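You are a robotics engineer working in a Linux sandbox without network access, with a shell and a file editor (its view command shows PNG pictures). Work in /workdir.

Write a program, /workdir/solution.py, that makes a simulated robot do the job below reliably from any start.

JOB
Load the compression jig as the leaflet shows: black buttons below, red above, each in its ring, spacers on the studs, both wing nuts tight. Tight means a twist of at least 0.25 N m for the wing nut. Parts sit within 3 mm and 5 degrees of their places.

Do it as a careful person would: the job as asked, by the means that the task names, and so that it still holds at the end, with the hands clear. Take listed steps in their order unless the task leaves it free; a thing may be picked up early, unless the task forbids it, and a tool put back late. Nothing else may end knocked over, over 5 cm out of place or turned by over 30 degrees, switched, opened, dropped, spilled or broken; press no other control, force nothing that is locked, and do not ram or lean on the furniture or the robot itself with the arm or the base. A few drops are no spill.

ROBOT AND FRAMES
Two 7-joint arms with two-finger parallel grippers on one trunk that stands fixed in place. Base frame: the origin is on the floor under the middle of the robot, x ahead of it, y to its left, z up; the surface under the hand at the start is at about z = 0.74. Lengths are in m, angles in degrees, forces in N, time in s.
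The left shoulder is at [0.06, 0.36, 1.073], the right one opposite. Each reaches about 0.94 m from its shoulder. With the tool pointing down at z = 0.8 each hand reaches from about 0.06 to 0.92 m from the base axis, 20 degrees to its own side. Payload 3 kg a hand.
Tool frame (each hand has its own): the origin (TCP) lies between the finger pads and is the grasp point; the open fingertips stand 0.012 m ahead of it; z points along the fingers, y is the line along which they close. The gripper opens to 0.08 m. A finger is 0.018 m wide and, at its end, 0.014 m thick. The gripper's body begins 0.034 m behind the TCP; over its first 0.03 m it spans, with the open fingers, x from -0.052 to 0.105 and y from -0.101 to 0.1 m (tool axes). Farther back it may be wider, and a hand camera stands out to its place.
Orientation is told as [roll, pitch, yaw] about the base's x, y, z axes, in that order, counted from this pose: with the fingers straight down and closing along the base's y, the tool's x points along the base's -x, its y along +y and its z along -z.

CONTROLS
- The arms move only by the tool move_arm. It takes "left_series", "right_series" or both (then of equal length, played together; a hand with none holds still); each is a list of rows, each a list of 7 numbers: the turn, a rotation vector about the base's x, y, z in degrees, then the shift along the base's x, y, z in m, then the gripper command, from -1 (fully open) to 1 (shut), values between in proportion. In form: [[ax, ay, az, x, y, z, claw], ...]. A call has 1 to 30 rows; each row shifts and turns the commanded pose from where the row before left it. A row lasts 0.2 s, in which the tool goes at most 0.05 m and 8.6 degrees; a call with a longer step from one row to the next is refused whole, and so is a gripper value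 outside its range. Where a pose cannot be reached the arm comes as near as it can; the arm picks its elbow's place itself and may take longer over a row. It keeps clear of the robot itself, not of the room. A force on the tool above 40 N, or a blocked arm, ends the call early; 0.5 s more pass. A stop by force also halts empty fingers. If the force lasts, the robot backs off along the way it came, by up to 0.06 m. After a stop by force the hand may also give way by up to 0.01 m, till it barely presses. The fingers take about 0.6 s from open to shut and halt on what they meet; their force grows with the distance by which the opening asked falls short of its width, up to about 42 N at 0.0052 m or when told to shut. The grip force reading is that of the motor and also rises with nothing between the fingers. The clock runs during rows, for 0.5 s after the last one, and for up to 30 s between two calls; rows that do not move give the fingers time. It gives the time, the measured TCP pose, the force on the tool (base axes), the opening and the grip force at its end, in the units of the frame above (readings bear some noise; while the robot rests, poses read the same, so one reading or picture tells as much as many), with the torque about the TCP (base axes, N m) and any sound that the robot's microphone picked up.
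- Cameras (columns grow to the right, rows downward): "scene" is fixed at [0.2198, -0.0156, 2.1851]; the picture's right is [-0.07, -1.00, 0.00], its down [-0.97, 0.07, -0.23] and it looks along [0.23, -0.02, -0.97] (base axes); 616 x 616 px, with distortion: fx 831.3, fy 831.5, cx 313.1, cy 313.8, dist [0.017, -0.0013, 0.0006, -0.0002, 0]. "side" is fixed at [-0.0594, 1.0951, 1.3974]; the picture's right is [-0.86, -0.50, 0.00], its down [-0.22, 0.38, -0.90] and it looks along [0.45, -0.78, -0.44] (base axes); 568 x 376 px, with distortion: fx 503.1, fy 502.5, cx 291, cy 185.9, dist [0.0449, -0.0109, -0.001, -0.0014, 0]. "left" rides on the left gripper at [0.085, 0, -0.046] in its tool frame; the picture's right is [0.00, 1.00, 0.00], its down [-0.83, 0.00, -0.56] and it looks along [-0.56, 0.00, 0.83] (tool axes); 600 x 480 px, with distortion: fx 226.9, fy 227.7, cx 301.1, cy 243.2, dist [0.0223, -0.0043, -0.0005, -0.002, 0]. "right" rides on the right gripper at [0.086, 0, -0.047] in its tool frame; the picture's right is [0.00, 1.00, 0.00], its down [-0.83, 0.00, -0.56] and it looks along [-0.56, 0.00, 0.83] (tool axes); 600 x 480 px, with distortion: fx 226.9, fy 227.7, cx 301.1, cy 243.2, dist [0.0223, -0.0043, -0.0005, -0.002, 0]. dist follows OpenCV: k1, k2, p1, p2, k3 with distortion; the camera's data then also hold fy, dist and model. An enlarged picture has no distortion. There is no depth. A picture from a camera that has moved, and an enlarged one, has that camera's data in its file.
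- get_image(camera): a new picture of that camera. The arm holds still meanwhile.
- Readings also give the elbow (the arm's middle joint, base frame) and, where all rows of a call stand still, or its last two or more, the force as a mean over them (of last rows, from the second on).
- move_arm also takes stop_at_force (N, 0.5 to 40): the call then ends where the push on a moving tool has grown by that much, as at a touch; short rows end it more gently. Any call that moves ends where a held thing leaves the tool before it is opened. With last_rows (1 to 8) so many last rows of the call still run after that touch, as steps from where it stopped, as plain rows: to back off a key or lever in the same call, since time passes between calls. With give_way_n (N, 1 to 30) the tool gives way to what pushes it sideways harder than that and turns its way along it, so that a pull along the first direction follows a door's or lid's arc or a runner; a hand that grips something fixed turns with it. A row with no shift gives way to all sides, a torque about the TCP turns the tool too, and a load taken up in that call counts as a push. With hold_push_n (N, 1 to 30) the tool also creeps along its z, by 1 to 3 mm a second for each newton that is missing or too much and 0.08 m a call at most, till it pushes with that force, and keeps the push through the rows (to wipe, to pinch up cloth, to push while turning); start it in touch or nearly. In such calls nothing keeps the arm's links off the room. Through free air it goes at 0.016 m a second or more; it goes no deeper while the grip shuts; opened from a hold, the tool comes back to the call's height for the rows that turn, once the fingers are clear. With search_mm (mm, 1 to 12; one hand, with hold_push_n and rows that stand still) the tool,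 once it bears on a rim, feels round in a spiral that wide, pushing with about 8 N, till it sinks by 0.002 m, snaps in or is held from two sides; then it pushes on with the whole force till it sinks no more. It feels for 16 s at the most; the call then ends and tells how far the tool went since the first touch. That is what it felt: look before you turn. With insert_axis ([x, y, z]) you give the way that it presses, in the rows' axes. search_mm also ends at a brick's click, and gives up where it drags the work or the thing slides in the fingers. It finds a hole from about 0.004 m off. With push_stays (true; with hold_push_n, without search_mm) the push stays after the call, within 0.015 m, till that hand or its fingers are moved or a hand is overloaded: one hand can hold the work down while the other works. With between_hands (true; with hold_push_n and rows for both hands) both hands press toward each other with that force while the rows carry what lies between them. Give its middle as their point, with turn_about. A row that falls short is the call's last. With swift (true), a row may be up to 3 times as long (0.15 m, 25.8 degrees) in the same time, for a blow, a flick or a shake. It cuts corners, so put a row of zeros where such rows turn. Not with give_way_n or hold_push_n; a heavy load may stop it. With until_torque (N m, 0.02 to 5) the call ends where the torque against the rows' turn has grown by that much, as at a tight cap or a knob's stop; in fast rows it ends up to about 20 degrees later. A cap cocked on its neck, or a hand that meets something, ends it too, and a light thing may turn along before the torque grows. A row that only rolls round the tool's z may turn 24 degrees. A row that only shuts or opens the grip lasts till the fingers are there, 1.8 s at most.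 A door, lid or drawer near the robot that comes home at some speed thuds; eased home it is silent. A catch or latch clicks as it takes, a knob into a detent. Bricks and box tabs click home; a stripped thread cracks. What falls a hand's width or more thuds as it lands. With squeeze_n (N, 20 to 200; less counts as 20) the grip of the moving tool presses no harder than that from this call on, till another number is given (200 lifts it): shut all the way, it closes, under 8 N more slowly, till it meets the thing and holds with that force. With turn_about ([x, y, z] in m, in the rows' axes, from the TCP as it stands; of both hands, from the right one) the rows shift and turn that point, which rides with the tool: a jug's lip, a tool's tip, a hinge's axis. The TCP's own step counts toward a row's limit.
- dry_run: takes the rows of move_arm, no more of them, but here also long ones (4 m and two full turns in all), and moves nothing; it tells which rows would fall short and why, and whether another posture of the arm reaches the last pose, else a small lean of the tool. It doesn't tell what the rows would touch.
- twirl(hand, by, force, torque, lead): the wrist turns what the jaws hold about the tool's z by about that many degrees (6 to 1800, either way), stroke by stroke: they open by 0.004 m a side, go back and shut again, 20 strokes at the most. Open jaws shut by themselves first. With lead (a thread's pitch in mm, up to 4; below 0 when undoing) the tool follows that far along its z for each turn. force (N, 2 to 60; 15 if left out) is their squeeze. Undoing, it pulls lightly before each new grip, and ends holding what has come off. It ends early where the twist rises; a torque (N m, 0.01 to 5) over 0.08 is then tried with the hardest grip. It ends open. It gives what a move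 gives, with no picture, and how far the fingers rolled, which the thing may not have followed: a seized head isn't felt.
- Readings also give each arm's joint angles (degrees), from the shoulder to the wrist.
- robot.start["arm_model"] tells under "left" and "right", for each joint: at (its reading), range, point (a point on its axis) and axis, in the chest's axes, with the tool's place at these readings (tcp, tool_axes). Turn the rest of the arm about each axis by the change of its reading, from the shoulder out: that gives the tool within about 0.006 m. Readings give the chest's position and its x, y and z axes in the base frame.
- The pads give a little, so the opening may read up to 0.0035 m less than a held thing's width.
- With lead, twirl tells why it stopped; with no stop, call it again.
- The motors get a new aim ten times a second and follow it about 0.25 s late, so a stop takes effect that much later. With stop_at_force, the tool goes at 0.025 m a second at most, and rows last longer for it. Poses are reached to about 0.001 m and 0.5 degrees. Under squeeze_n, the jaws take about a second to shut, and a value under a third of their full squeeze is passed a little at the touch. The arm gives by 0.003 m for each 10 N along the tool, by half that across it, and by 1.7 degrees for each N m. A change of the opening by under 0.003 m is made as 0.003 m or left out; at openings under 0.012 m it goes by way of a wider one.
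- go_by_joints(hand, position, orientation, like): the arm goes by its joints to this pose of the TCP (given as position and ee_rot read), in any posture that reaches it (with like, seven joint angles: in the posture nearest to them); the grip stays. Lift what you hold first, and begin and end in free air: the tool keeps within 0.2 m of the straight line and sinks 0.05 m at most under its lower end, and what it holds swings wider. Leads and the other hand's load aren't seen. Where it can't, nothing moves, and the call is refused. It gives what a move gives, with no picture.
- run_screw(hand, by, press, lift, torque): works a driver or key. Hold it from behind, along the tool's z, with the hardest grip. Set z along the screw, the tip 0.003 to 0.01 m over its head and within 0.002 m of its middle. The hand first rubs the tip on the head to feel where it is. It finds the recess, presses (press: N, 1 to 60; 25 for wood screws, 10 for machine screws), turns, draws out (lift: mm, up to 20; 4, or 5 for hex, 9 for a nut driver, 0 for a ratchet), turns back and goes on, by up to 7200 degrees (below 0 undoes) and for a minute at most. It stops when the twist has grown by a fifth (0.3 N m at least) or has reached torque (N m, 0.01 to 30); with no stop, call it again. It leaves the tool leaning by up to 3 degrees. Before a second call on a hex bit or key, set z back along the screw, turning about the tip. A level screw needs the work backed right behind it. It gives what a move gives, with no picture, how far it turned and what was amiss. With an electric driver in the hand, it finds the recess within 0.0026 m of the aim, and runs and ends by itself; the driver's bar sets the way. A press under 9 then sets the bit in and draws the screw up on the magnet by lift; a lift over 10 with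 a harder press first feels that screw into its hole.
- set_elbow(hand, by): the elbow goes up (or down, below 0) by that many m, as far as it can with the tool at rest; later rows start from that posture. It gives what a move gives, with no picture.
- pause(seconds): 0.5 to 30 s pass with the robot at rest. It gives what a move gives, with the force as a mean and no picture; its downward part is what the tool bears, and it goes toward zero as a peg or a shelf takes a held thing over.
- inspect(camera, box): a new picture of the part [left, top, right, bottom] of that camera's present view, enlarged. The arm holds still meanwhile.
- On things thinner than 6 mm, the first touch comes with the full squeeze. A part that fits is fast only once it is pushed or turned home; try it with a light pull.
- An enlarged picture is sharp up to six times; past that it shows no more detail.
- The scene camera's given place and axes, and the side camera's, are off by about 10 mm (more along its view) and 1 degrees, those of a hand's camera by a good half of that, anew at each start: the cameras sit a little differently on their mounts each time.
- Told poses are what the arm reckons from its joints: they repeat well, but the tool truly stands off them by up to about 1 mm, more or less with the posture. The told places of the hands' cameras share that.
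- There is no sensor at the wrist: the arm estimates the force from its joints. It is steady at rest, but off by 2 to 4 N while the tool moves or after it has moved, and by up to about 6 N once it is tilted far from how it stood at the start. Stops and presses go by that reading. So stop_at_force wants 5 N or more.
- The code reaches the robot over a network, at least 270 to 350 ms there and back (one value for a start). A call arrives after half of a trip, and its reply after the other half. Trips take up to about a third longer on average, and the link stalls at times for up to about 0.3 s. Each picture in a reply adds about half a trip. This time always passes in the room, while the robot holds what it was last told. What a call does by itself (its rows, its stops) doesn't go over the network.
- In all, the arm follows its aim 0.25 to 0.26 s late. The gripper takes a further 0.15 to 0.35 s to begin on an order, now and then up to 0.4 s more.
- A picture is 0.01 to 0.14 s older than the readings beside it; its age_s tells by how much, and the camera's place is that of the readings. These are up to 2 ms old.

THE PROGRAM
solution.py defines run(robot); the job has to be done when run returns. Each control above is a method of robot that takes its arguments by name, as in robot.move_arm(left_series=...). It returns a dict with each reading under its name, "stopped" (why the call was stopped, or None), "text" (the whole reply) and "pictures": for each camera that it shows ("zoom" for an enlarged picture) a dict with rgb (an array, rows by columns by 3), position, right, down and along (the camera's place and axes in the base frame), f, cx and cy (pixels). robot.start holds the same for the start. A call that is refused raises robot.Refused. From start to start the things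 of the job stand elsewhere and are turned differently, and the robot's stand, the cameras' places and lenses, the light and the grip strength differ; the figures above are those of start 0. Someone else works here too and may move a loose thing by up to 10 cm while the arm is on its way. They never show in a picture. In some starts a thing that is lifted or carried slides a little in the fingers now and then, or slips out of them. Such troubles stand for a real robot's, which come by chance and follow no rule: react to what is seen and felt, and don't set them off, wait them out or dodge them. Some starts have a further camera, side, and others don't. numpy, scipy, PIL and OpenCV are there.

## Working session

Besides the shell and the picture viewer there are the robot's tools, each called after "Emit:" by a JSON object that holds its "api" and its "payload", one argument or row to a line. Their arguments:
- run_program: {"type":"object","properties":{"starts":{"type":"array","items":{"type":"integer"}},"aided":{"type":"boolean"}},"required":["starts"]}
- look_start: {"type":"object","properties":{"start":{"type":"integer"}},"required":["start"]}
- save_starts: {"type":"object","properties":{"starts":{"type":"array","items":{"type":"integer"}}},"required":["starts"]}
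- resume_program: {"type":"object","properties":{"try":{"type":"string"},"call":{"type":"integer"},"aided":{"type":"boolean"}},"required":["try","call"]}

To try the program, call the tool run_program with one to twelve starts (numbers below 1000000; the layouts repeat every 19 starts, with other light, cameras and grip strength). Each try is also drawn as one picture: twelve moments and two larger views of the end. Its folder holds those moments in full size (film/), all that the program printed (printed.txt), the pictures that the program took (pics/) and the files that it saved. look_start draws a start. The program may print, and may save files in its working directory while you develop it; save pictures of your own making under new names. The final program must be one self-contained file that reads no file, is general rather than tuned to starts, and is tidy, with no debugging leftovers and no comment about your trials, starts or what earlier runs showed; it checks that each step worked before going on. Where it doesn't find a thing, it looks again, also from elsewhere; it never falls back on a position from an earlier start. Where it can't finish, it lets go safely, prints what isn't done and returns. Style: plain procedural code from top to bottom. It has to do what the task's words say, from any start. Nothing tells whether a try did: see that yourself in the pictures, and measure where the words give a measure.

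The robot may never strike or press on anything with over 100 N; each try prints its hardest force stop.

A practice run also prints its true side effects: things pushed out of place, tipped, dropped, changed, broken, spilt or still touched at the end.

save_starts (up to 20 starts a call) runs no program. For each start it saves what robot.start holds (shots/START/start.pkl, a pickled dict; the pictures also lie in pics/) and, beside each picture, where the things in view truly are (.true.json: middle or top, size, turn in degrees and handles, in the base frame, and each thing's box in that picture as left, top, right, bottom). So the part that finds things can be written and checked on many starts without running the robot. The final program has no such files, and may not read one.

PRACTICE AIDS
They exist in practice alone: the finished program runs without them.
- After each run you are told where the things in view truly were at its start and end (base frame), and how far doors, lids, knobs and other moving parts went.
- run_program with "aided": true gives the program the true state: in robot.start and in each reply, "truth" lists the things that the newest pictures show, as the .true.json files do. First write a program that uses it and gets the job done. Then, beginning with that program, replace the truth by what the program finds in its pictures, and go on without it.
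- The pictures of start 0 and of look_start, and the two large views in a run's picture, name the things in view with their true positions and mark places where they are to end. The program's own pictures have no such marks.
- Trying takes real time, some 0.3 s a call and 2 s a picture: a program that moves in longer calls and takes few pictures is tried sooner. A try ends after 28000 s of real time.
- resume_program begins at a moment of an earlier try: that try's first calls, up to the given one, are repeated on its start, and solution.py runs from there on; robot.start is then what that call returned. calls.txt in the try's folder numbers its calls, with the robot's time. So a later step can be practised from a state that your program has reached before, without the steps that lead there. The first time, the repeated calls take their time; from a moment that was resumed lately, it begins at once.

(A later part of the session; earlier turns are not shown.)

View /workdir/dev/v.png

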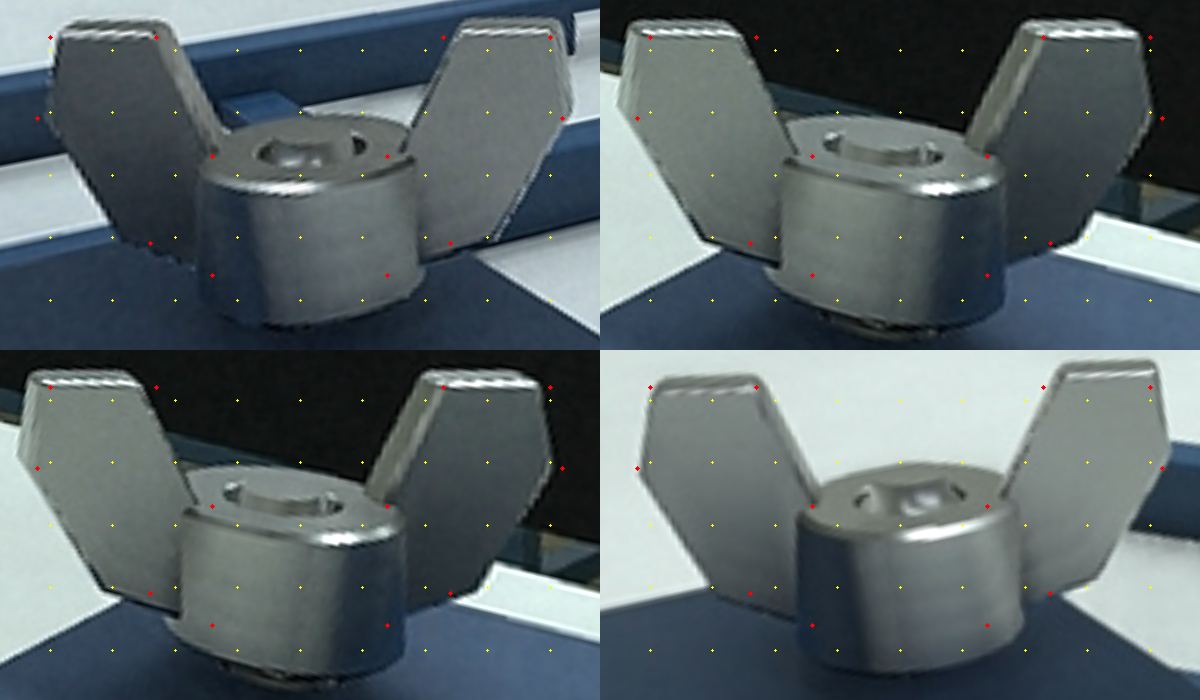

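```bash
cd /workdir && ls && wc -l src/* && ls runs | tail -5
```

```text
dev
pics
runs
shots
solution.py
src
src_bak_ctx5
start0
   22 src/a_head.py
  145 src/b_arm.py
  136 src/c_shapes.py
  178 src/d_fit.py
  131 src/e_find.py
  280 src/f_look.py
  273 src/g_handle.py
  124 src/h_nuts.py
   62 src/i_run.py
 1351 total
026_start2
026_start4
026_start5
026_start7
026_start8
```

```bash
cd /workdir && cat src/a_head* src/b_arm* src/c_shapes*
```

```text
"""Loads the compression jig in the leaflet's order: spacers, black buttons, middle plate,
spacers, red buttons, top plate, wing nuts.

Lengths are in m and angles in degrees. Things are found with the hand cameras: first as
blobs on a map of the bench, then exactly, by fitting their shapes' edges to close pictures.
"""
from functools import reduce
from itertools import product
from types import SimpleNamespace

import cv2
import numpy as np
from scipy.optimize import least_squares
from scipy.spatial import ConvexHull
from scipy.spatial.transform import Rotation

BENCH = 0.74
TRAVEL_Z = BENCH + 0.115
UP = np.array([0.0, 0.0, 1.0])
HANDS = ("right", "left")
SIDE = {"right": -1, "left": 1}
FINGERS_DOWN = np.diag([-1.0, 1.0, -1.0])


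# ---------------------------------------------------------------- moving the arms
# A stance is the tool's x, y, z, roll, tilt and yaw. A positive tilt raises the hand's camera.

def turn(degrees):
    return Rotation.from_rotvec(np.radians(degrees)).as_matrix()


def wrap(angle, period=360.0):
    return (angle + period / 2) % period - period / 2


def heading(vector):
    return np.degrees(np.arctan2(vector[1], vector[0]))


def towards(angle):
    return np.array([np.cos(np.radians(angle)), np.sin(np.radians(angle)), 0.0])


def apart(a, b):
    """The level distance between two places."""
    return np.hypot(a[0] - b[0], a[1] - b[1])


def order(s, name, **arguments):
    reply = getattr(s.robot, name)(**arguments)
    if "left_position" in reply:
        s.now = reply
    return reply


def reading(s, hand):
    return np.r_[s.now[hand + "_position"], s.now[hand + "_ee_rot"]]


def tool_pose(stance):
    return stance[:3], Rotation.from_euler("xyz", stance[3:], degrees=True).as_matrix() @ FINGERS_DOWN


def stance_for(pose):
    return np.r_[pose[0], Rotation.from_matrix(pose[1] @ FINGERS_DOWN).as_euler("xyz", degrees=True)]


def at_height(stance, z):
    return np.r_[stance[:2], z, stance[3:]]


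def easy_yaw(s, hand, place):
    """The yaw at which the last joint stands in the middle of its range."""
    return heading(place[:3] - s.shoulder[hand]) - 45 * SIDE[hand]


def wrist_turn(s, hand, stance):
    return wrap(stance[5] - easy_yaw(s, hand, stance))


def spare_reach(s, hand, stance):
    """How far the arm is from being fully stretched or folded; below 0 where it cannot get there."""
    finger = tool_pose(stance)[1][:, 2]
    to_wrist = stance[:3] - 0.207 * finger - s.shoulder[hand]
    along = to_wrist @ finger
    span = np.hypot(along, np.linalg.norm(to_wrist - along * finger) - 0.088)
    return min(0.714 - span, span - 0.24)


def reachable(s, hand, stance):
    return abs(wrist_turn(s, hand, stance)) <= 140 and spare_reach(s, hand, stance) >= 0


def within_reach(s, hand, stance):
    """The stance, shifted toward the middle of the arm's reach as far as it needs."""
    stance = np.array(stance, float)
    while spare_reach(s, hand, stance) < 0 and abs(apart(stance, s.shoulder[hand]) - 0.55) > 0.01:
        outward = towards(heading(stance[:3] - s.shoulder[hand]))
        stance[:3] += 0.004 * outward * np.sign(0.55 - apart(stance, s.shoulder[hand]))
    return stance


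def between(s, hand, a, b, step):
    """The stances from a to b, a row apart, with the wrist turning the way its range allows."""
    change = b - a
    change[5] = wrap(easy_yaw(s, hand, b) - easy_yaw(s, hand, a)) + wrist_turn(s, hand, b) - wrist_turn(s, hand, a)
    count = int(max(np.linalg.norm(change[:3]) / step, np.abs(change[3:]).sum() / 8)) + 1
    return [a + change * k / count for k in range(1, count + 1)]


def stepped(pose, row):
    return pose[0] + row[3:], turn(row[:3]) @ pose[1]


def play(s, hand, rows, **options):
    """Plays rows of turn and shift at the hand's present opening; tells why it stopped, if it did.
    The readings are noisier than the arm, so the stance follows the rows and only large differences count in full."""
    claw = 1 - s.opening[hand] / 0.04
    for first in range(0, len(rows), 30):
        series = rows[first:first + 30]
        reply = order(s, "move_arm", **{hand + "_series": [[*map(float, row), claw] for row in series]}, **options)
        aim = stance_for(reduce(stepped, series, tool_pose(s.stance[hand])))
        off = reading(s, hand) - aim
        off[3:] = wrap(off[3:])
        limit = np.array([0.001] * 3 + [0.7] * 3)
        s.stance[hand] = aim + off * np.where(np.abs(off) > limit, 1, 0.2)
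        if reply["stopped"] or (np.abs(off) > 5 * limit).any():
            return reply["stopped"] or "the arm fell short"
    return None


def move(s, hand, stances, step=0.045, **options):
    """Goes through the stances in straight legs; tells why it stopped, if it did."""
    last, rows = s.stance[hand], []
    pose = tool_pose(last)
    for target in stances:
        for last in between(s, hand, last, target, step):
            twist = Rotation.from_matrix(tool_pose(last)[1] @ pose[1].T).as_rotvec(degrees=True)
            rows.append(np.r_[twist.round(1), (last[:3] - pose[0]).round(4)])
            pose = stepped(pose, rows[-1])
    return play(s, hand, rows + [np.zeros(6)], **options)


def travel(s, hand, target, step=0.04):
    """Rises, crosses over everything on the bench and comes down to the target."""
    here = s.stance[hand]
    start, end = (at_height(stance, max(stance[2], TRAVEL_Z)) for stance in (here, target))
    crossing = [within_reach(s, hand, stance) for stance in between(s, hand, start, end, step)]
    return move(s, hand, [start] * int(here[2] < TRAVEL_Z - 0.002) + crossing + [target] * int(target[2] < TRAVEL_Z))


def set_jaws(s, hand, opening):
    """Opens or shuts the jaws and tells the opening that they came to."""
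    s.opening[hand] = opening
    play(s, hand, [np.zeros(6)] * 2)
    return s.now[hand + "_width"]


def park(s, hand):
    place = np.array([0.45, 0.6 * SIDE[hand], 1.05])
    if np.linalg.norm(s.stance[hand][:3] - place) > 0.02:
        travel(s, hand, np.r_[place, 0, 0, easy_yaw(s, hand, place)])


def make_way(s, hand):
    """Parks the other arm."""
    park(s, HANDS[hand == HANDS[0]])


# ---------------------------------------------------------------- shapes
# A shape has edges (rows of point, direction and a flag for painted lines), rods (upright
# cylinders, whose outline depends on the viewpoint), solids (convex sets of planes) and a skin
# of points. A pose is the middle of a thing's underside and the matrix of its axes.

def straight(a, b, spacing=0.003):
    count = int(np.linalg.norm(b - a) / spacing) + 1
    points = a + np.outer((np.arange(count) + 0.5) / count, b - a)
    return np.c_[points, np.tile((b - a) / np.linalg.norm(b - a), (count, 1)), np.zeros(count)]


def circle(x, z, radius, painted=False):
    angle = np.linspace(0, 2 * np.pi, 6 + int(radius / 0.0004), endpoint=False)
    cos, sin, one = np.cos(angle), np.sin(angle), np.ones(len(angle))
    return np.c_[x + radius * cos, radius * sin, z * one, -sin, cos, 0 * one, painted * one]


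def marks(*edges):
    return SimpleNamespace(edges=list(edges), rods=[], solids=[], skin=[])


def convex(points):
    return np.unique(ConvexHull(points).equations.round(7), axis=0)


def cylinder(x, radius, low, high, bevel=0.0002):
    rims = [circle(x, z, radius - 0.0001) for z in (low + bevel, high - bevel)]
    skin = [circle(x, z, radius)[::2] for z in np.linspace(low, high, 2 + int((high - low) / 0.008))]
    return SimpleNamespace(edges=rims, rods=[(x, radius, low + bevel, high - bevel)], solids=[convex(np.vstack([rim[::2, :3] for rim in rims]))], skin=skin)


def prism(near, far):
    near, far = np.array(near), np.array(far)
    edges = [straight(a, b) for a, b in [*zip(near, np.roll(near, 1, 0)), *zip(far, np.roll(far, 1, 0)), *zip(near, far)]]
    return SimpleNamespace(edges=edges, rods=[], solids=[convex(np.vstack([near, far]))], skin=edges)


def slab(length, width, low, high, bevel):
    corners = ((1, 1), (1, -1), (-1, -1), (-1, 1))
    block = prism([(x * length / 2, y * width / 2, low) for x, y in corners],
                  [(x * (length / 2 - bevel), y * (width / 2 - bevel), high) for x, y in corners])
    block.skin = block.skin + [straight(np.array([-length / 2, y, high]), np.array([length / 2, y, high]), 0.008)
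                               for y in np.arange(0.006 - width / 2, width / 2, 0.012)]
    return block


def joined(*pieces):
    return SimpleNamespace(edges=np.vstack([e for p in pieces for e in p.edges]), rods=[r for p in pieces for r in p.rods],
                           solids=[c for p in pieces for c in p.solids], skin=np.vstack([k for p in pieces for k in p.skin])[:, :3])


def rings(z):
    return marks(*[circle(x, z, RING_RADIUS, painted=True) for x in RINGS])


def wing(side):
    corners = ((0.007, 0.002), (0.012, 0.0045), (0.021, 0.0145), (0.020, 0.021), (0.0115, 0.021), (0.007, 0.0115))
    return prism(*[[(side * x, y, z) for x, z in corners] for y in (-0.0018, 0.0018)])


STUDS = (-0.0665, 0.0665)
RINGS = (0.0, -0.035, 0.035)
RING_RADIUS, BASE_TOP, STUD_TOP, REST_TOP = 0.01582, 0.018, 0.073, 0.014
HEIGHT = {"spacer": 0.0094, "black": 0.0125, "red": 0.0125, "middle": 0.008, "top": 0.008, "nut": 0.021}
WIDTH = {"spacer": 0.022, "black": 0.029, "red": 0.029, "middle": 0.048, "top": 0.048, "nut": 0.018}
PLATES, BUTTONS = ("middle", "top"), ("black", "red")
PLATE = [slab(0.166, 0.048, 0, 0.008, 0.0004), marks(*[circle(x, 0.008, 0.0048) for x in STUDS])]
SHAPES = {
    "jig": joined(slab(0.1796, 0.0696, 0.002, BASE_TOP, 0.0005), rings(BASE_TOP),
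                  *[cylinder(x, 0.0039, BASE_TOP, 0.071) for x in STUDS], marks(*[circle(x, STUD_TOP, 0.003) for x in STUDS])),
    "spacer": joined(cylinder(0, 0.011, 0, 0.0094), marks(circle(0, 0.0094, 0.005), circle(0, 0, 0.005))),
    "black": joined(cylinder(0, 0.0145, 0, 0.0125, 0.001)),
    "red": joined(cylinder(0, 0.0145, 0, 0.0125, 0.001)),
    "middle": joined(*PLATE, rings(0.008)),
    "top": joined(*PLATE),
    "nut": joined(cylinder(0, 0.009, 0, 0.0115), wing(1), wing(-1), marks(circle(0, 0.0115, 0.0042), circle(0, 0, 0.0042))),
}


def upright(x, y, z, yaw=0.0):
    return np.array([x, y, z]), turn([0, 0, yaw])


def spot(pose, local):
    return pose[0] + np.asarray(local) @ pose[1].T


def chained(outer, inner):
    return spot(outer, inner[0]), outer[1] @ inner[1]


def inverse(pose):
    return -pose[0] @ pose[1], pose[1].T


def nudged(pose, change):
    """The pose shifted and turned along its own axes."""
    return spot(pose, change[:3]), pose[1] @ turn(change[3:])


def lean(pose):
    return np.degrees(np.arccos(np.clip(pose[1][2, 2], -1, 1)))


def placed_solids(solids, pose):
    return [np.c_[c[:, :3] @ pose[1].T, c[:, 3] - c[:, :3] @ pose[1].T @ pose[0]] for c in solids]


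def hand_boxes(opening):
    """The palm, camera, wrist and fingers as boxes (lowest and highest corner) in the tool's frame."""
    half = opening / 2
    boxes = [((-0.021, -0.102, -0.065), (0.021, 0.102, -0.034)), ((-0.032, -0.102, -0.105), (0.032, 0.102, -0.055)),
             ((-0.053, -0.04, -0.1), (-0.02, 0.04, -0.044)), ((0.02, -0.014, -0.1), (0.108, 0.014, -0.0485)),
             ((-0.055, -0.055, -0.25), (0.055, 0.055, -0.1))]
    for reach, thick, low, high in ((0.009, 0.014, -0.007, 0.012), (0.011, 0.027, -0.034, -0.007)):
        boxes += [((-reach, half, low), (reach, half + thick, high)), ((-reach, -half - thick, low), (reach, -half, high))]
    return np.array(boxes)


def box_solid(low, high):
    return np.c_[np.vstack([np.eye(3), -np.eye(3)]), np.r_[-high, low]]


def unhidden(points, eye, solids):
    """Which points have a free line of sight to the eye."""
    free = np.ones(len(points), bool)
    for planes in solids:
        outside = points @ planes[:, :3].T + planes[:, 3] + 0.0003
        rate = (eye - points) @ planes[:, :3].T + 1e-12
        crossing = -outside / rate
        enter = np.where(rate < 0, crossing, 0).max(1, initial=0)
        leave = np.where(rate > 0, crossing, 1).min(1, initial=1)
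        free &= enter >= leave
    return free
```

```bash
cd /workdir && cat src/d_fit* src/e_find*
```

```text
# ---------------------------------------------------------------- pictures and edge fitting

def told_camera(picture):
    left, _, right = np.linalg.svd(np.array([picture["right"], picture["down"], picture["along"]]).T)
    return np.array(picture["position"]), left @ right


def as_view(s, hand, picture):
    """A picture with its corrected camera, its shade of white and the hand's own parts that block it."""
    rgb, told = picture["rgb"].astype(np.float32), told_camera(picture)
    tool = chained(told, inverse(s.told_mount[hand]))
    screens = [box_solid(low - 0.001, high + 0.001) for low, high in hand_boxes(s.now[hand + "_width"])[[0, 5, 6, 7, 8]]]
    some = rgb[::4, ::4].reshape(-1, 3)
    return SimpleNamespace(
        hand=hand, rgb=rgb, told=told, camera=nudged(told, s.mount_error[hand]), screens=placed_solids(screens, tool),
        focal=np.array([picture["f"], picture.get("fy", picture["f"])]), centre=np.array([picture["cx"], picture["cy"]]),
        dist=picture.get("dist", np.zeros(5)), white=np.median(some[some.min(1) >= np.percentile(some.min(1), 65)], axis=0),
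        strength=None)


def snap(s, hand, points=None, margin=0.015):
    """A new view from a hand's camera; enlarged to the given points, if there are any."""
    if points is None:
        return as_view(s, hand, order(s, "get_image", camera=hand)["pictures"][hand])
    camera = nudged(chained(tool_pose(s.stance[hand]), s.told_mount[hand]), s.mount_error[hand])
    lens = s.lens[hand]
    frame, pixels = np.array(lens.rgb.shape[1::-1]), project(lens, points, camera)
    size = np.linalg.norm(points.mean(0) - camera[0]) / lens.focal[0]
    low, high = np.clip(pixels.min(0) - margin / size, 0, frame), np.clip(pixels.max(0) + margin / size, 0, frame)
    extent = frame * np.clip(((high - low) / frame).max(), min(0.00028 / size, 0.9), 1)
    corner = np.clip((low + high - extent) / 2, 0, frame - extent)
    box = [int(value) for value in np.r_[corner, corner + extent]]
    return as_view(s, hand, order(s, "inspect", camera=hand, box=box)["pictures"]["zoom"])


def project(view, points, camera=None):
    """The pixels of points; those far out of the field of view get pixels outside the picture."""
    eye, axes = camera or view.camera
    local = (points - eye) @ axes
    depth = np.maximum(local[..., 2], 1e-4)
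    x, y = np.clip(local[..., 0] / depth, -1.7, 1.7), np.clip(local[..., 1] / depth, -1.7, 1.7)
    k1, k2, p1, p2 = view.dist[:4]
    r2 = x * x + y * y
    gain = 1 + k1 * r2 + k2 * r2 * r2 + 2 * p1 * y + 2 * p2 * x
    return np.stack([x * gain + p2 * r2, y * gain + p1 * r2], -1) * view.focal + view.centre


def in_picture(view, pixels, border=4):
    return ((pixels > border) & (pixels < np.array(view.rgb.shape[1::-1]) - 1 - border)).all(-1)


def sample(image, pixels):
    pixels = pixels.astype(np.float32)
    return cv2.remap(image, pixels[..., 0], pixels[..., 1], cv2.INTER_LINEAR, borderMode=cv2.BORDER_REPLICATE)


def seen_edges(view, kind, pose, screens):
    """The edge points of a thing that show in the view: in its own frame, with their normals in the picture."""
    shape, edges = SHAPES[kind], [SHAPES[kind].edges]
    eye = (view.camera[0] - pose[0]) @ pose[1]
    for x, radius, low, high in shape.rods:
        away = np.hypot(eye[0] - x, eye[1])
        for side in (-1, 1) if away > radius else ():
            angle = np.arctan2(eye[1], eye[0] - x) + side * np.arccos(radius / away)
            foot = np.array([x + radius * np.cos(angle), radius * np.sin(angle), low])
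            edges.append(straight(foot, foot + UP * (high - low), 0.002))
    edges = np.vstack(edges)
    edges = edges[unhidden(edges[:, :3], eye, shape.solids)]
    points = spot(pose, edges[:, :3])
    pixels = project(view, points)
    along = project(view, spot(pose, edges[:, :3] + 1e-4 * edges[:, 3:6])) - pixels
    normals = along[:, ::-1] * [1, -1] / (np.linalg.norm(along, axis=1, keepdims=True) + 1e-12)
    keep = in_picture(view, pixels) & unhidden(points, view.camera[0], view.screens + screens)
    return edges[keep, :3], normals[keep], edges[keep, 6] > 0


def edge_strength(view):
    """Maps from 0 to 1 for eight directions of steps in colour, then for eight of dark lines."""
    if view.strength is None:
        smooth = cv2.GaussianBlur(view.rgb, (0, 0), 1.0)
        grey = smooth.mean(2)
        level = cv2.GaussianBlur(grey, (0, 0), 3) + 20
        gx, gy = (cv2.Sobel(smooth, cv2.CV_32F, *d, scale=1 / 8) for d in ((1, 0), (0, 1)))
        xx, xy, yy = (gx * gx).mean(2), (gx * gy).mean(2), (gy * gy).mean(2)
        hxx, hxy, hyy = (cv2.Sobel(grey, cv2.CV_32F, *d, scale=1 / 4) for d in ((2, 0), (1, 1), (0, 2)))
        steps, lines = [], []
        for angle in np.arange(8) * np.pi / 8:
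            cc, cs, ss = (np.float32(v) for v in (np.cos(angle) ** 2, np.sin(2 * angle), np.sin(angle) ** 2))
            across = np.maximum(cc * xx + cs * xy + ss * yy, 0)
            steps.append(np.sqrt(across) - np.sqrt(np.maximum(xx + yy - across, 0)))
            across = cc * hxx + cs * hxy + ss * hyy
            lines.append(2 * (across - np.abs(hxx + hyy - across)))
        contrast = np.maximum(np.array(steps + lines), 0) / level
        view.strength = contrast ** 2 / (contrast ** 2 + 0.02 ** 2)
    return view.strength


def pixel_size(view, point):
    return max((point - view.camera[0]) @ view.camera[1][:, 2], 0.03) / view.focal[0]


def rough_fits(views, kind, poses, screens, span, step):
    """Tries each pose at level shifts of up to span; gives the shifted poses, best first."""
    ticks = np.arange(-round(span / step), round(span / step) + 1) * step
    shifts = np.array(list(product(ticks, ticks, [0.0])))
    scores = np.zeros((len(poses), len(shifts)))
    for view in views:
        size = 2 * int(0.4 * step / pixel_size(view, poses[0][0]) + 0.5) + 1
        maps = np.array([cv2.blur(cv2.dilate(m, np.ones((size, size))), (3, 3)) for m in edge_strength(view)])
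        for score, pose in zip(scores, poses):
            points, normals, painted = seen_edges(view, kind, pose, screens)
            layer = np.round(np.arctan2(normals[:, 1], normals[:, 0]) * 8 / np.pi).astype(int) % 8 + 8 * painted
            pixels = project(view, spot(pose, points) + shifts[:, None])
            u, v = np.clip(np.round(pixels).astype(int), 0, np.array(maps.shape[:0:-1]) - 1).transpose(2, 0, 1)
            score += (maps[layer, v, u] * in_picture(view, pixels)).sum(1) / (len(points) + 10)
    return [(poses[k][0] + shifts[scores[k].argmax()], poses[k][1]) for k in np.argsort(-scores.max(1))]


def nearest_edges(view, pixels, normals, painted, reach, line_width):
    """For each pixel the offset along its normal to the best edge within reach, and that edge's contrast."""
    gap = int(np.clip(round(2 * line_width), 3, 10))
    ticks = np.arange(-2 * reach - gap, 2 * reach + gap + 1) / 2
    middle = pixels[:, None] + ticks[None, :, None] * normals[:, None]
    along = normals[:, None, ::-1] * [1, -1]
    profile = sum(sample(view.rgb, middle + k * along) for k in (-1.5, 0, 1.5)) / 3
    profile = np.stack([cv2.GaussianBlur(np.ascontiguousarray(profile[..., c]), (7, 1), 1.3) for c in range(3)], -1)
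    grey = profile.mean(2)
    step = np.sqrt(((np.roll(profile, -1, 1) - np.roll(profile, 1, 1)) ** 2).mean(2))
    line = (np.roll(grey, gap, 1) + np.roll(grey, -gap, 1)) / 2 - grey
    contrast = np.where(painted[:, None], line / 2, step)[:, gap:-gap] / (grey.mean(1, keepdims=True) + 20)
    ticks = ticks[gap:-gap]
    peaks = (contrast[:, 1:-1] >= contrast[:, :-2]) & (contrast[:, 1:-1] > contrast[:, 2:])
    merit = peaks * np.minimum(contrast[:, 1:-1], 0.04 + contrast[:, 1:-1] / 4) * np.exp(-(ticks[1:-1] / reach) ** 2)
    best, rows = merit.argmax(1) + 1, np.arange(len(pixels))
    before, top, after = (contrast[rows, best + k] for k in (-1, 0, 1))
    offset = ticks[best] + np.clip(0.25 * (before - after) / np.minimum(before - 2 * top + after, -1e-9), -0.25, 0.25)
    return offset, top * (merit.max(1) > 0)


def edge_misses(view, kind, pose, screens, reach):
    """For a thing's seen edge points: their place, normal, pixel, offset to the picture's edge and trust in it."""
    points, normals, painted = seen_edges(view, kind, pose, screens)
    pixels = project(view, spot(pose, points))
    if not len(points):
        return points, normals, painted, pixels, np.zeros(0), np.zeros(0)
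    offset, contrast = nearest_edges(view, pixels, normals, painted, reach, 0.0012 / pixel_size(view, pose[0]))
    return points, normals, painted, pixels, offset, np.clip(contrast / 0.012 - 0.5, 0, 1)


def fine_fit(views, kind, start, screens, slack):
    """Moves a pose onto the pictures' edges; slack is how far it may be off along and about its own axes.
    Gives the pose and the share of the shape's edges that the pictures confirm."""
    change, slack = np.zeros(6), np.asarray(slack)
    for reach in (6, 4, 3, 2, 2):
        pose, columns = nudged(start, change), []
        for view in views:
            points, normals, painted, pixels, offset, trust = edge_misses(view, kind, pose, screens, reach)
            slopes = [((project(view, spot(nudged(start, change + d), points)) - pixels) * normals).sum(1) * 1e3
                      for d in np.diag(slack * 1e-3)]
            scale = np.full(len(points), max(0.6, 0.00025 / pixel_size(view, pose[0])))
            columns.append(np.array([painted, offset, trust, scale, *slopes]))
        painted, offset, trust, scale, *slopes = np.hstack(columns)
        slopes, move_by = np.array(slopes).T, np.zeros(6)
        for spread in (reach / 2, reach / 3, 0, 0):
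            weight = trust * (1 + 2 * painted) / (1 + ((offset - slopes @ move_by) / np.maximum(spread, scale)) ** 2)
            weighted = slopes.T * weight / (4 * scale) ** 2
            move_by = np.linalg.solve(weighted @ slopes + np.eye(6), weighted @ offset - change / slack)
        change += move_by * slack
    agreed = trust * (np.abs(offset - slopes @ move_by) < 1.7 * scale)
    return nudged(start, change), agreed.sum() / (len(agreed) + 5)


def fit(views, kind, poses, screens, slack, span=0.006, step=0.0015):
    """The best fit near any of the poses, and how well it is confirmed."""
    starts = rough_fits(views, kind, poses, screens, span, step)[:3]
    return max((fine_fit(views, kind, start, screens, slack) for start in starts), key=lambda found: found[1])


# ---------------------------------------------------------------- colours and maps of the bench

CELL = 0.002
GRID = np.dstack(np.meshgrid(np.arange(0.14, 1.16, CELL), np.arange(-0.72, 0.72, CELL), indexing="ij"))


def ramp(value, zero, one):
    return np.clip((value - zero) / (one - zero), 0, 1)


def tints(colours):
    """How much colours, given as shares of white, look like a red button, the top plate, a spacer or none of them."""
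    red, green, blue = np.moveaxis(np.log(colours + 0.04), -1, 0)
    shares = {"red": ramp(red - green, 0.4, 0.7), "top": ramp(blue - red, 0.35, 0.6)}
    shares["spacer"] = ramp(green - blue, 0.2, 0.5) * (1 - shares["red"])
    return shares, 1 - np.max(list(shares.values()), axis=0)


def colour_agrees(view, kind, pose, screens):
    skin = SHAPES[kind].skin
    points = spot(pose, skin.mean(0) + 0.75 * (skin - skin.mean(0)))
    pixels = project(view, points)
    pixels = pixels[in_picture(view, pixels) & unhidden(points, view.camera[0], view.screens + screens)]
    if len(pixels) < 5:
        return False
    colour = np.median(sample(view.rgb, pixels[None])[0], axis=0) / view.white
    shares, plain = tints(colour)
    return shares.get(kind, plain) > 0.4 and (kind != "black" or colour.mean() < 0.55)


def disc(radius):
    count = round(radius / CELL)
    return (np.hypot(*np.mgrid[-count:count + 1, -count:count + 1]) <= count + 0.3).astype(np.uint8)


def averaged(image, kernel):
    return cv2.filter2D(image.astype(np.float32), -1, kernel / kernel.sum())


def cell(place):
    return tuple(np.clip(np.round((place[:2] - GRID[0, 0]) / CELL).astype(int), 0, np.array(GRID.shape[:2]) - 1))


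def flattened(view, z):
    """The view as a map of the level z: its colours as shares of white, and which cells it shows."""
    points = np.dstack([GRID, np.full(GRID.shape[:2], z)])
    pixels, coarse = project(view, points), points[::3, ::3]
    free = unhidden(coarse.reshape(-1, 3), view.camera[0], view.screens).reshape(coarse.shape[:2])
    free = cv2.resize(cv2.erode(free.astype(np.uint8), np.ones((7, 7))), GRID.shape[1::-1])
    blur = 0.3 * CELL * view.focal[0] / (view.camera[0][2] - z)
    return sample(cv2.GaussianBlur(view.rgb, (0, 0), blur), pixels) / view.white, in_picture(view, pixels) & (free > 0)


def likeness(view, z):
    """Maps of how much each cell looks like each sort of thing, and the weight of the view at each cell."""
    colours, shown = flattened(view, z)
    grey = colours.mean(2)
    around = cv2.morphologyEx(cv2.blur(np.where(shown, grey, 0), (3, 3)), cv2.MORPH_CLOSE, np.ones((31, 31)))
    maps, plain = tints(colours)
    maps["black"] = plain * ramp(grey / np.clip(around, 0.7, 1.3), 0.5, 0.35)
    maps["nut"] = (plain - maps["black"]) * ramp(grey / np.maximum(around, 0.6), 0.92, 0.75)
    maps["bench"] = plain - maps["black"] - maps["nut"]
    eye = view.camera[0]
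    slant = np.linalg.norm(GRID - eye[:2], axis=2) / (eye[2] - z)
    return maps, shown / (1 + slant ** 2) ** 3


def merged_maps(views, z):
    """The views' likeness maps as a weighted mean, and which cells any of them shows."""
    each = [likeness(view, z) for view in views]
    total = sum(weight for _, weight in each)
    return {key: sum(maps[key] * weight for maps, weight in each) / (total + 1e-9) for key in each[0][0]}, total > 0


def bench_top(maps):
    """The largest stretch of bare bench, with the things on it."""
    bare = cv2.morphologyEx((maps["bench"] > 0.6).astype(np.uint8), cv2.MORPH_OPEN, disc(0.01))
    outlines, _ = cv2.findContours(bare, cv2.RETR_EXTERNAL, cv2.CHAIN_APPROX_SIMPLE)
    return cv2.drawContours(np.zeros_like(bare), [max(outlines, key=cv2.contourArea)], 0, 1, -1) > 0


def clutter_points(maps, shown, top):
    """Points on the plates' rest and on what stands at the back, where the leaflet leans away from the robot."""
    border = (np.cumsum(top, axis=0) > 20) & ~top & shown & (cv2.dilate(top.astype(np.uint8), disc(0.012)) > 0)
    feet, blue = GRID[::4, ::4][border[::4, ::4]], GRID[::3, ::3][(top & (maps["top"] > 0.6))[::3, ::3]]
    layers = [(feet + [0.6 * z, 0], z) for z in np.arange(0.005, 0.2, 0.015)] + [(blue, 0.005)]
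    return np.vstack([np.c_[places, np.full(len(places), BENCH + z)] for places, z in layers])


def peaks(score, least, spacing):
    """The places and scores of a map's peaks, highest first."""
    score, found = score.astype(np.float32), []
    while score.max() > least:
        row, column = np.unravel_index(score.argmax(), score.shape)
        found.append((GRID[row, column], float(score[row, column])))
        cv2.circle(score, (int(column), int(row)), round(spacing / CELL), 0, -1)
    return found


def blob_scores(maps, kind):
    """How much each cell looks like the middle of a small part."""
    radius = 0.012 if kind == "nut" else WIDTH[kind] / 2 - 0.002
    surround = disc(0.032) - np.pad(disc(0.022), 5)
    return averaged(maps[kind], disc(radius)) - averaged(maps[kind], surround) - 0.4 * averaged(1 - maps["bench"], surround)


def ring_rows(view):
    """Where a view shows three rings in a row: place, yaw and score, best first."""
    colours, shown = flattened(view, BENCH + 0.02)
    grey = colours.mean(2)
    lines = ramp(cv2.morphologyEx(grey, cv2.MORPH_BLACKHAT, np.ones((5, 5))) / (grey + 0.1), 0, 0.12) * shown
    radius = np.hypot(*np.mgrid[-10:11, -10:11]) * CELL
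    ring = averaged(lines, np.exp(-((radius - RING_RADIUS) / 0.0015) ** 2)) - averaged(lines, disc(0.011))
    yaws = np.arange(0, 180, 3)
    rows = np.array([np.min([np.roll(ring, np.round(towards(yaw)[:2] * x / CELL).astype(int), (0, 1)) for x in RINGS], axis=0)
                     for yaw in yaws])
    return [(place, yaws[rows[(slice(None), *cell(place))].argmax()], score) for place, score in peaks(rows.max(0), 0.3, 0.06)]


def blue_bars(maps):
    """Where the maps show something blue of about a plate's size: place and yaw."""
    blue = cv2.morphologyEx((maps["top"] > 0.5).astype(np.uint8), cv2.MORPH_CLOSE, disc(0.006))
    outlines, _ = cv2.findContours(cv2.morphologyEx(blue, cv2.MORPH_OPEN, disc(0.018)), cv2.RETR_EXTERNAL, cv2.CHAIN_APPROX_NONE)
    found = []
    for outline in outlines:
        (x, y), sides, angle = cv2.minAreaRect(GRID[outline[:, 0, 1], outline[:, 0, 0]].astype(np.float32))
        if 0.12 < max(sides) < 0.21 and min(sides) < 0.085:
            found.append((np.array([x, y]), angle + 90 * (sides[1] > sides[0])))
    return found
```

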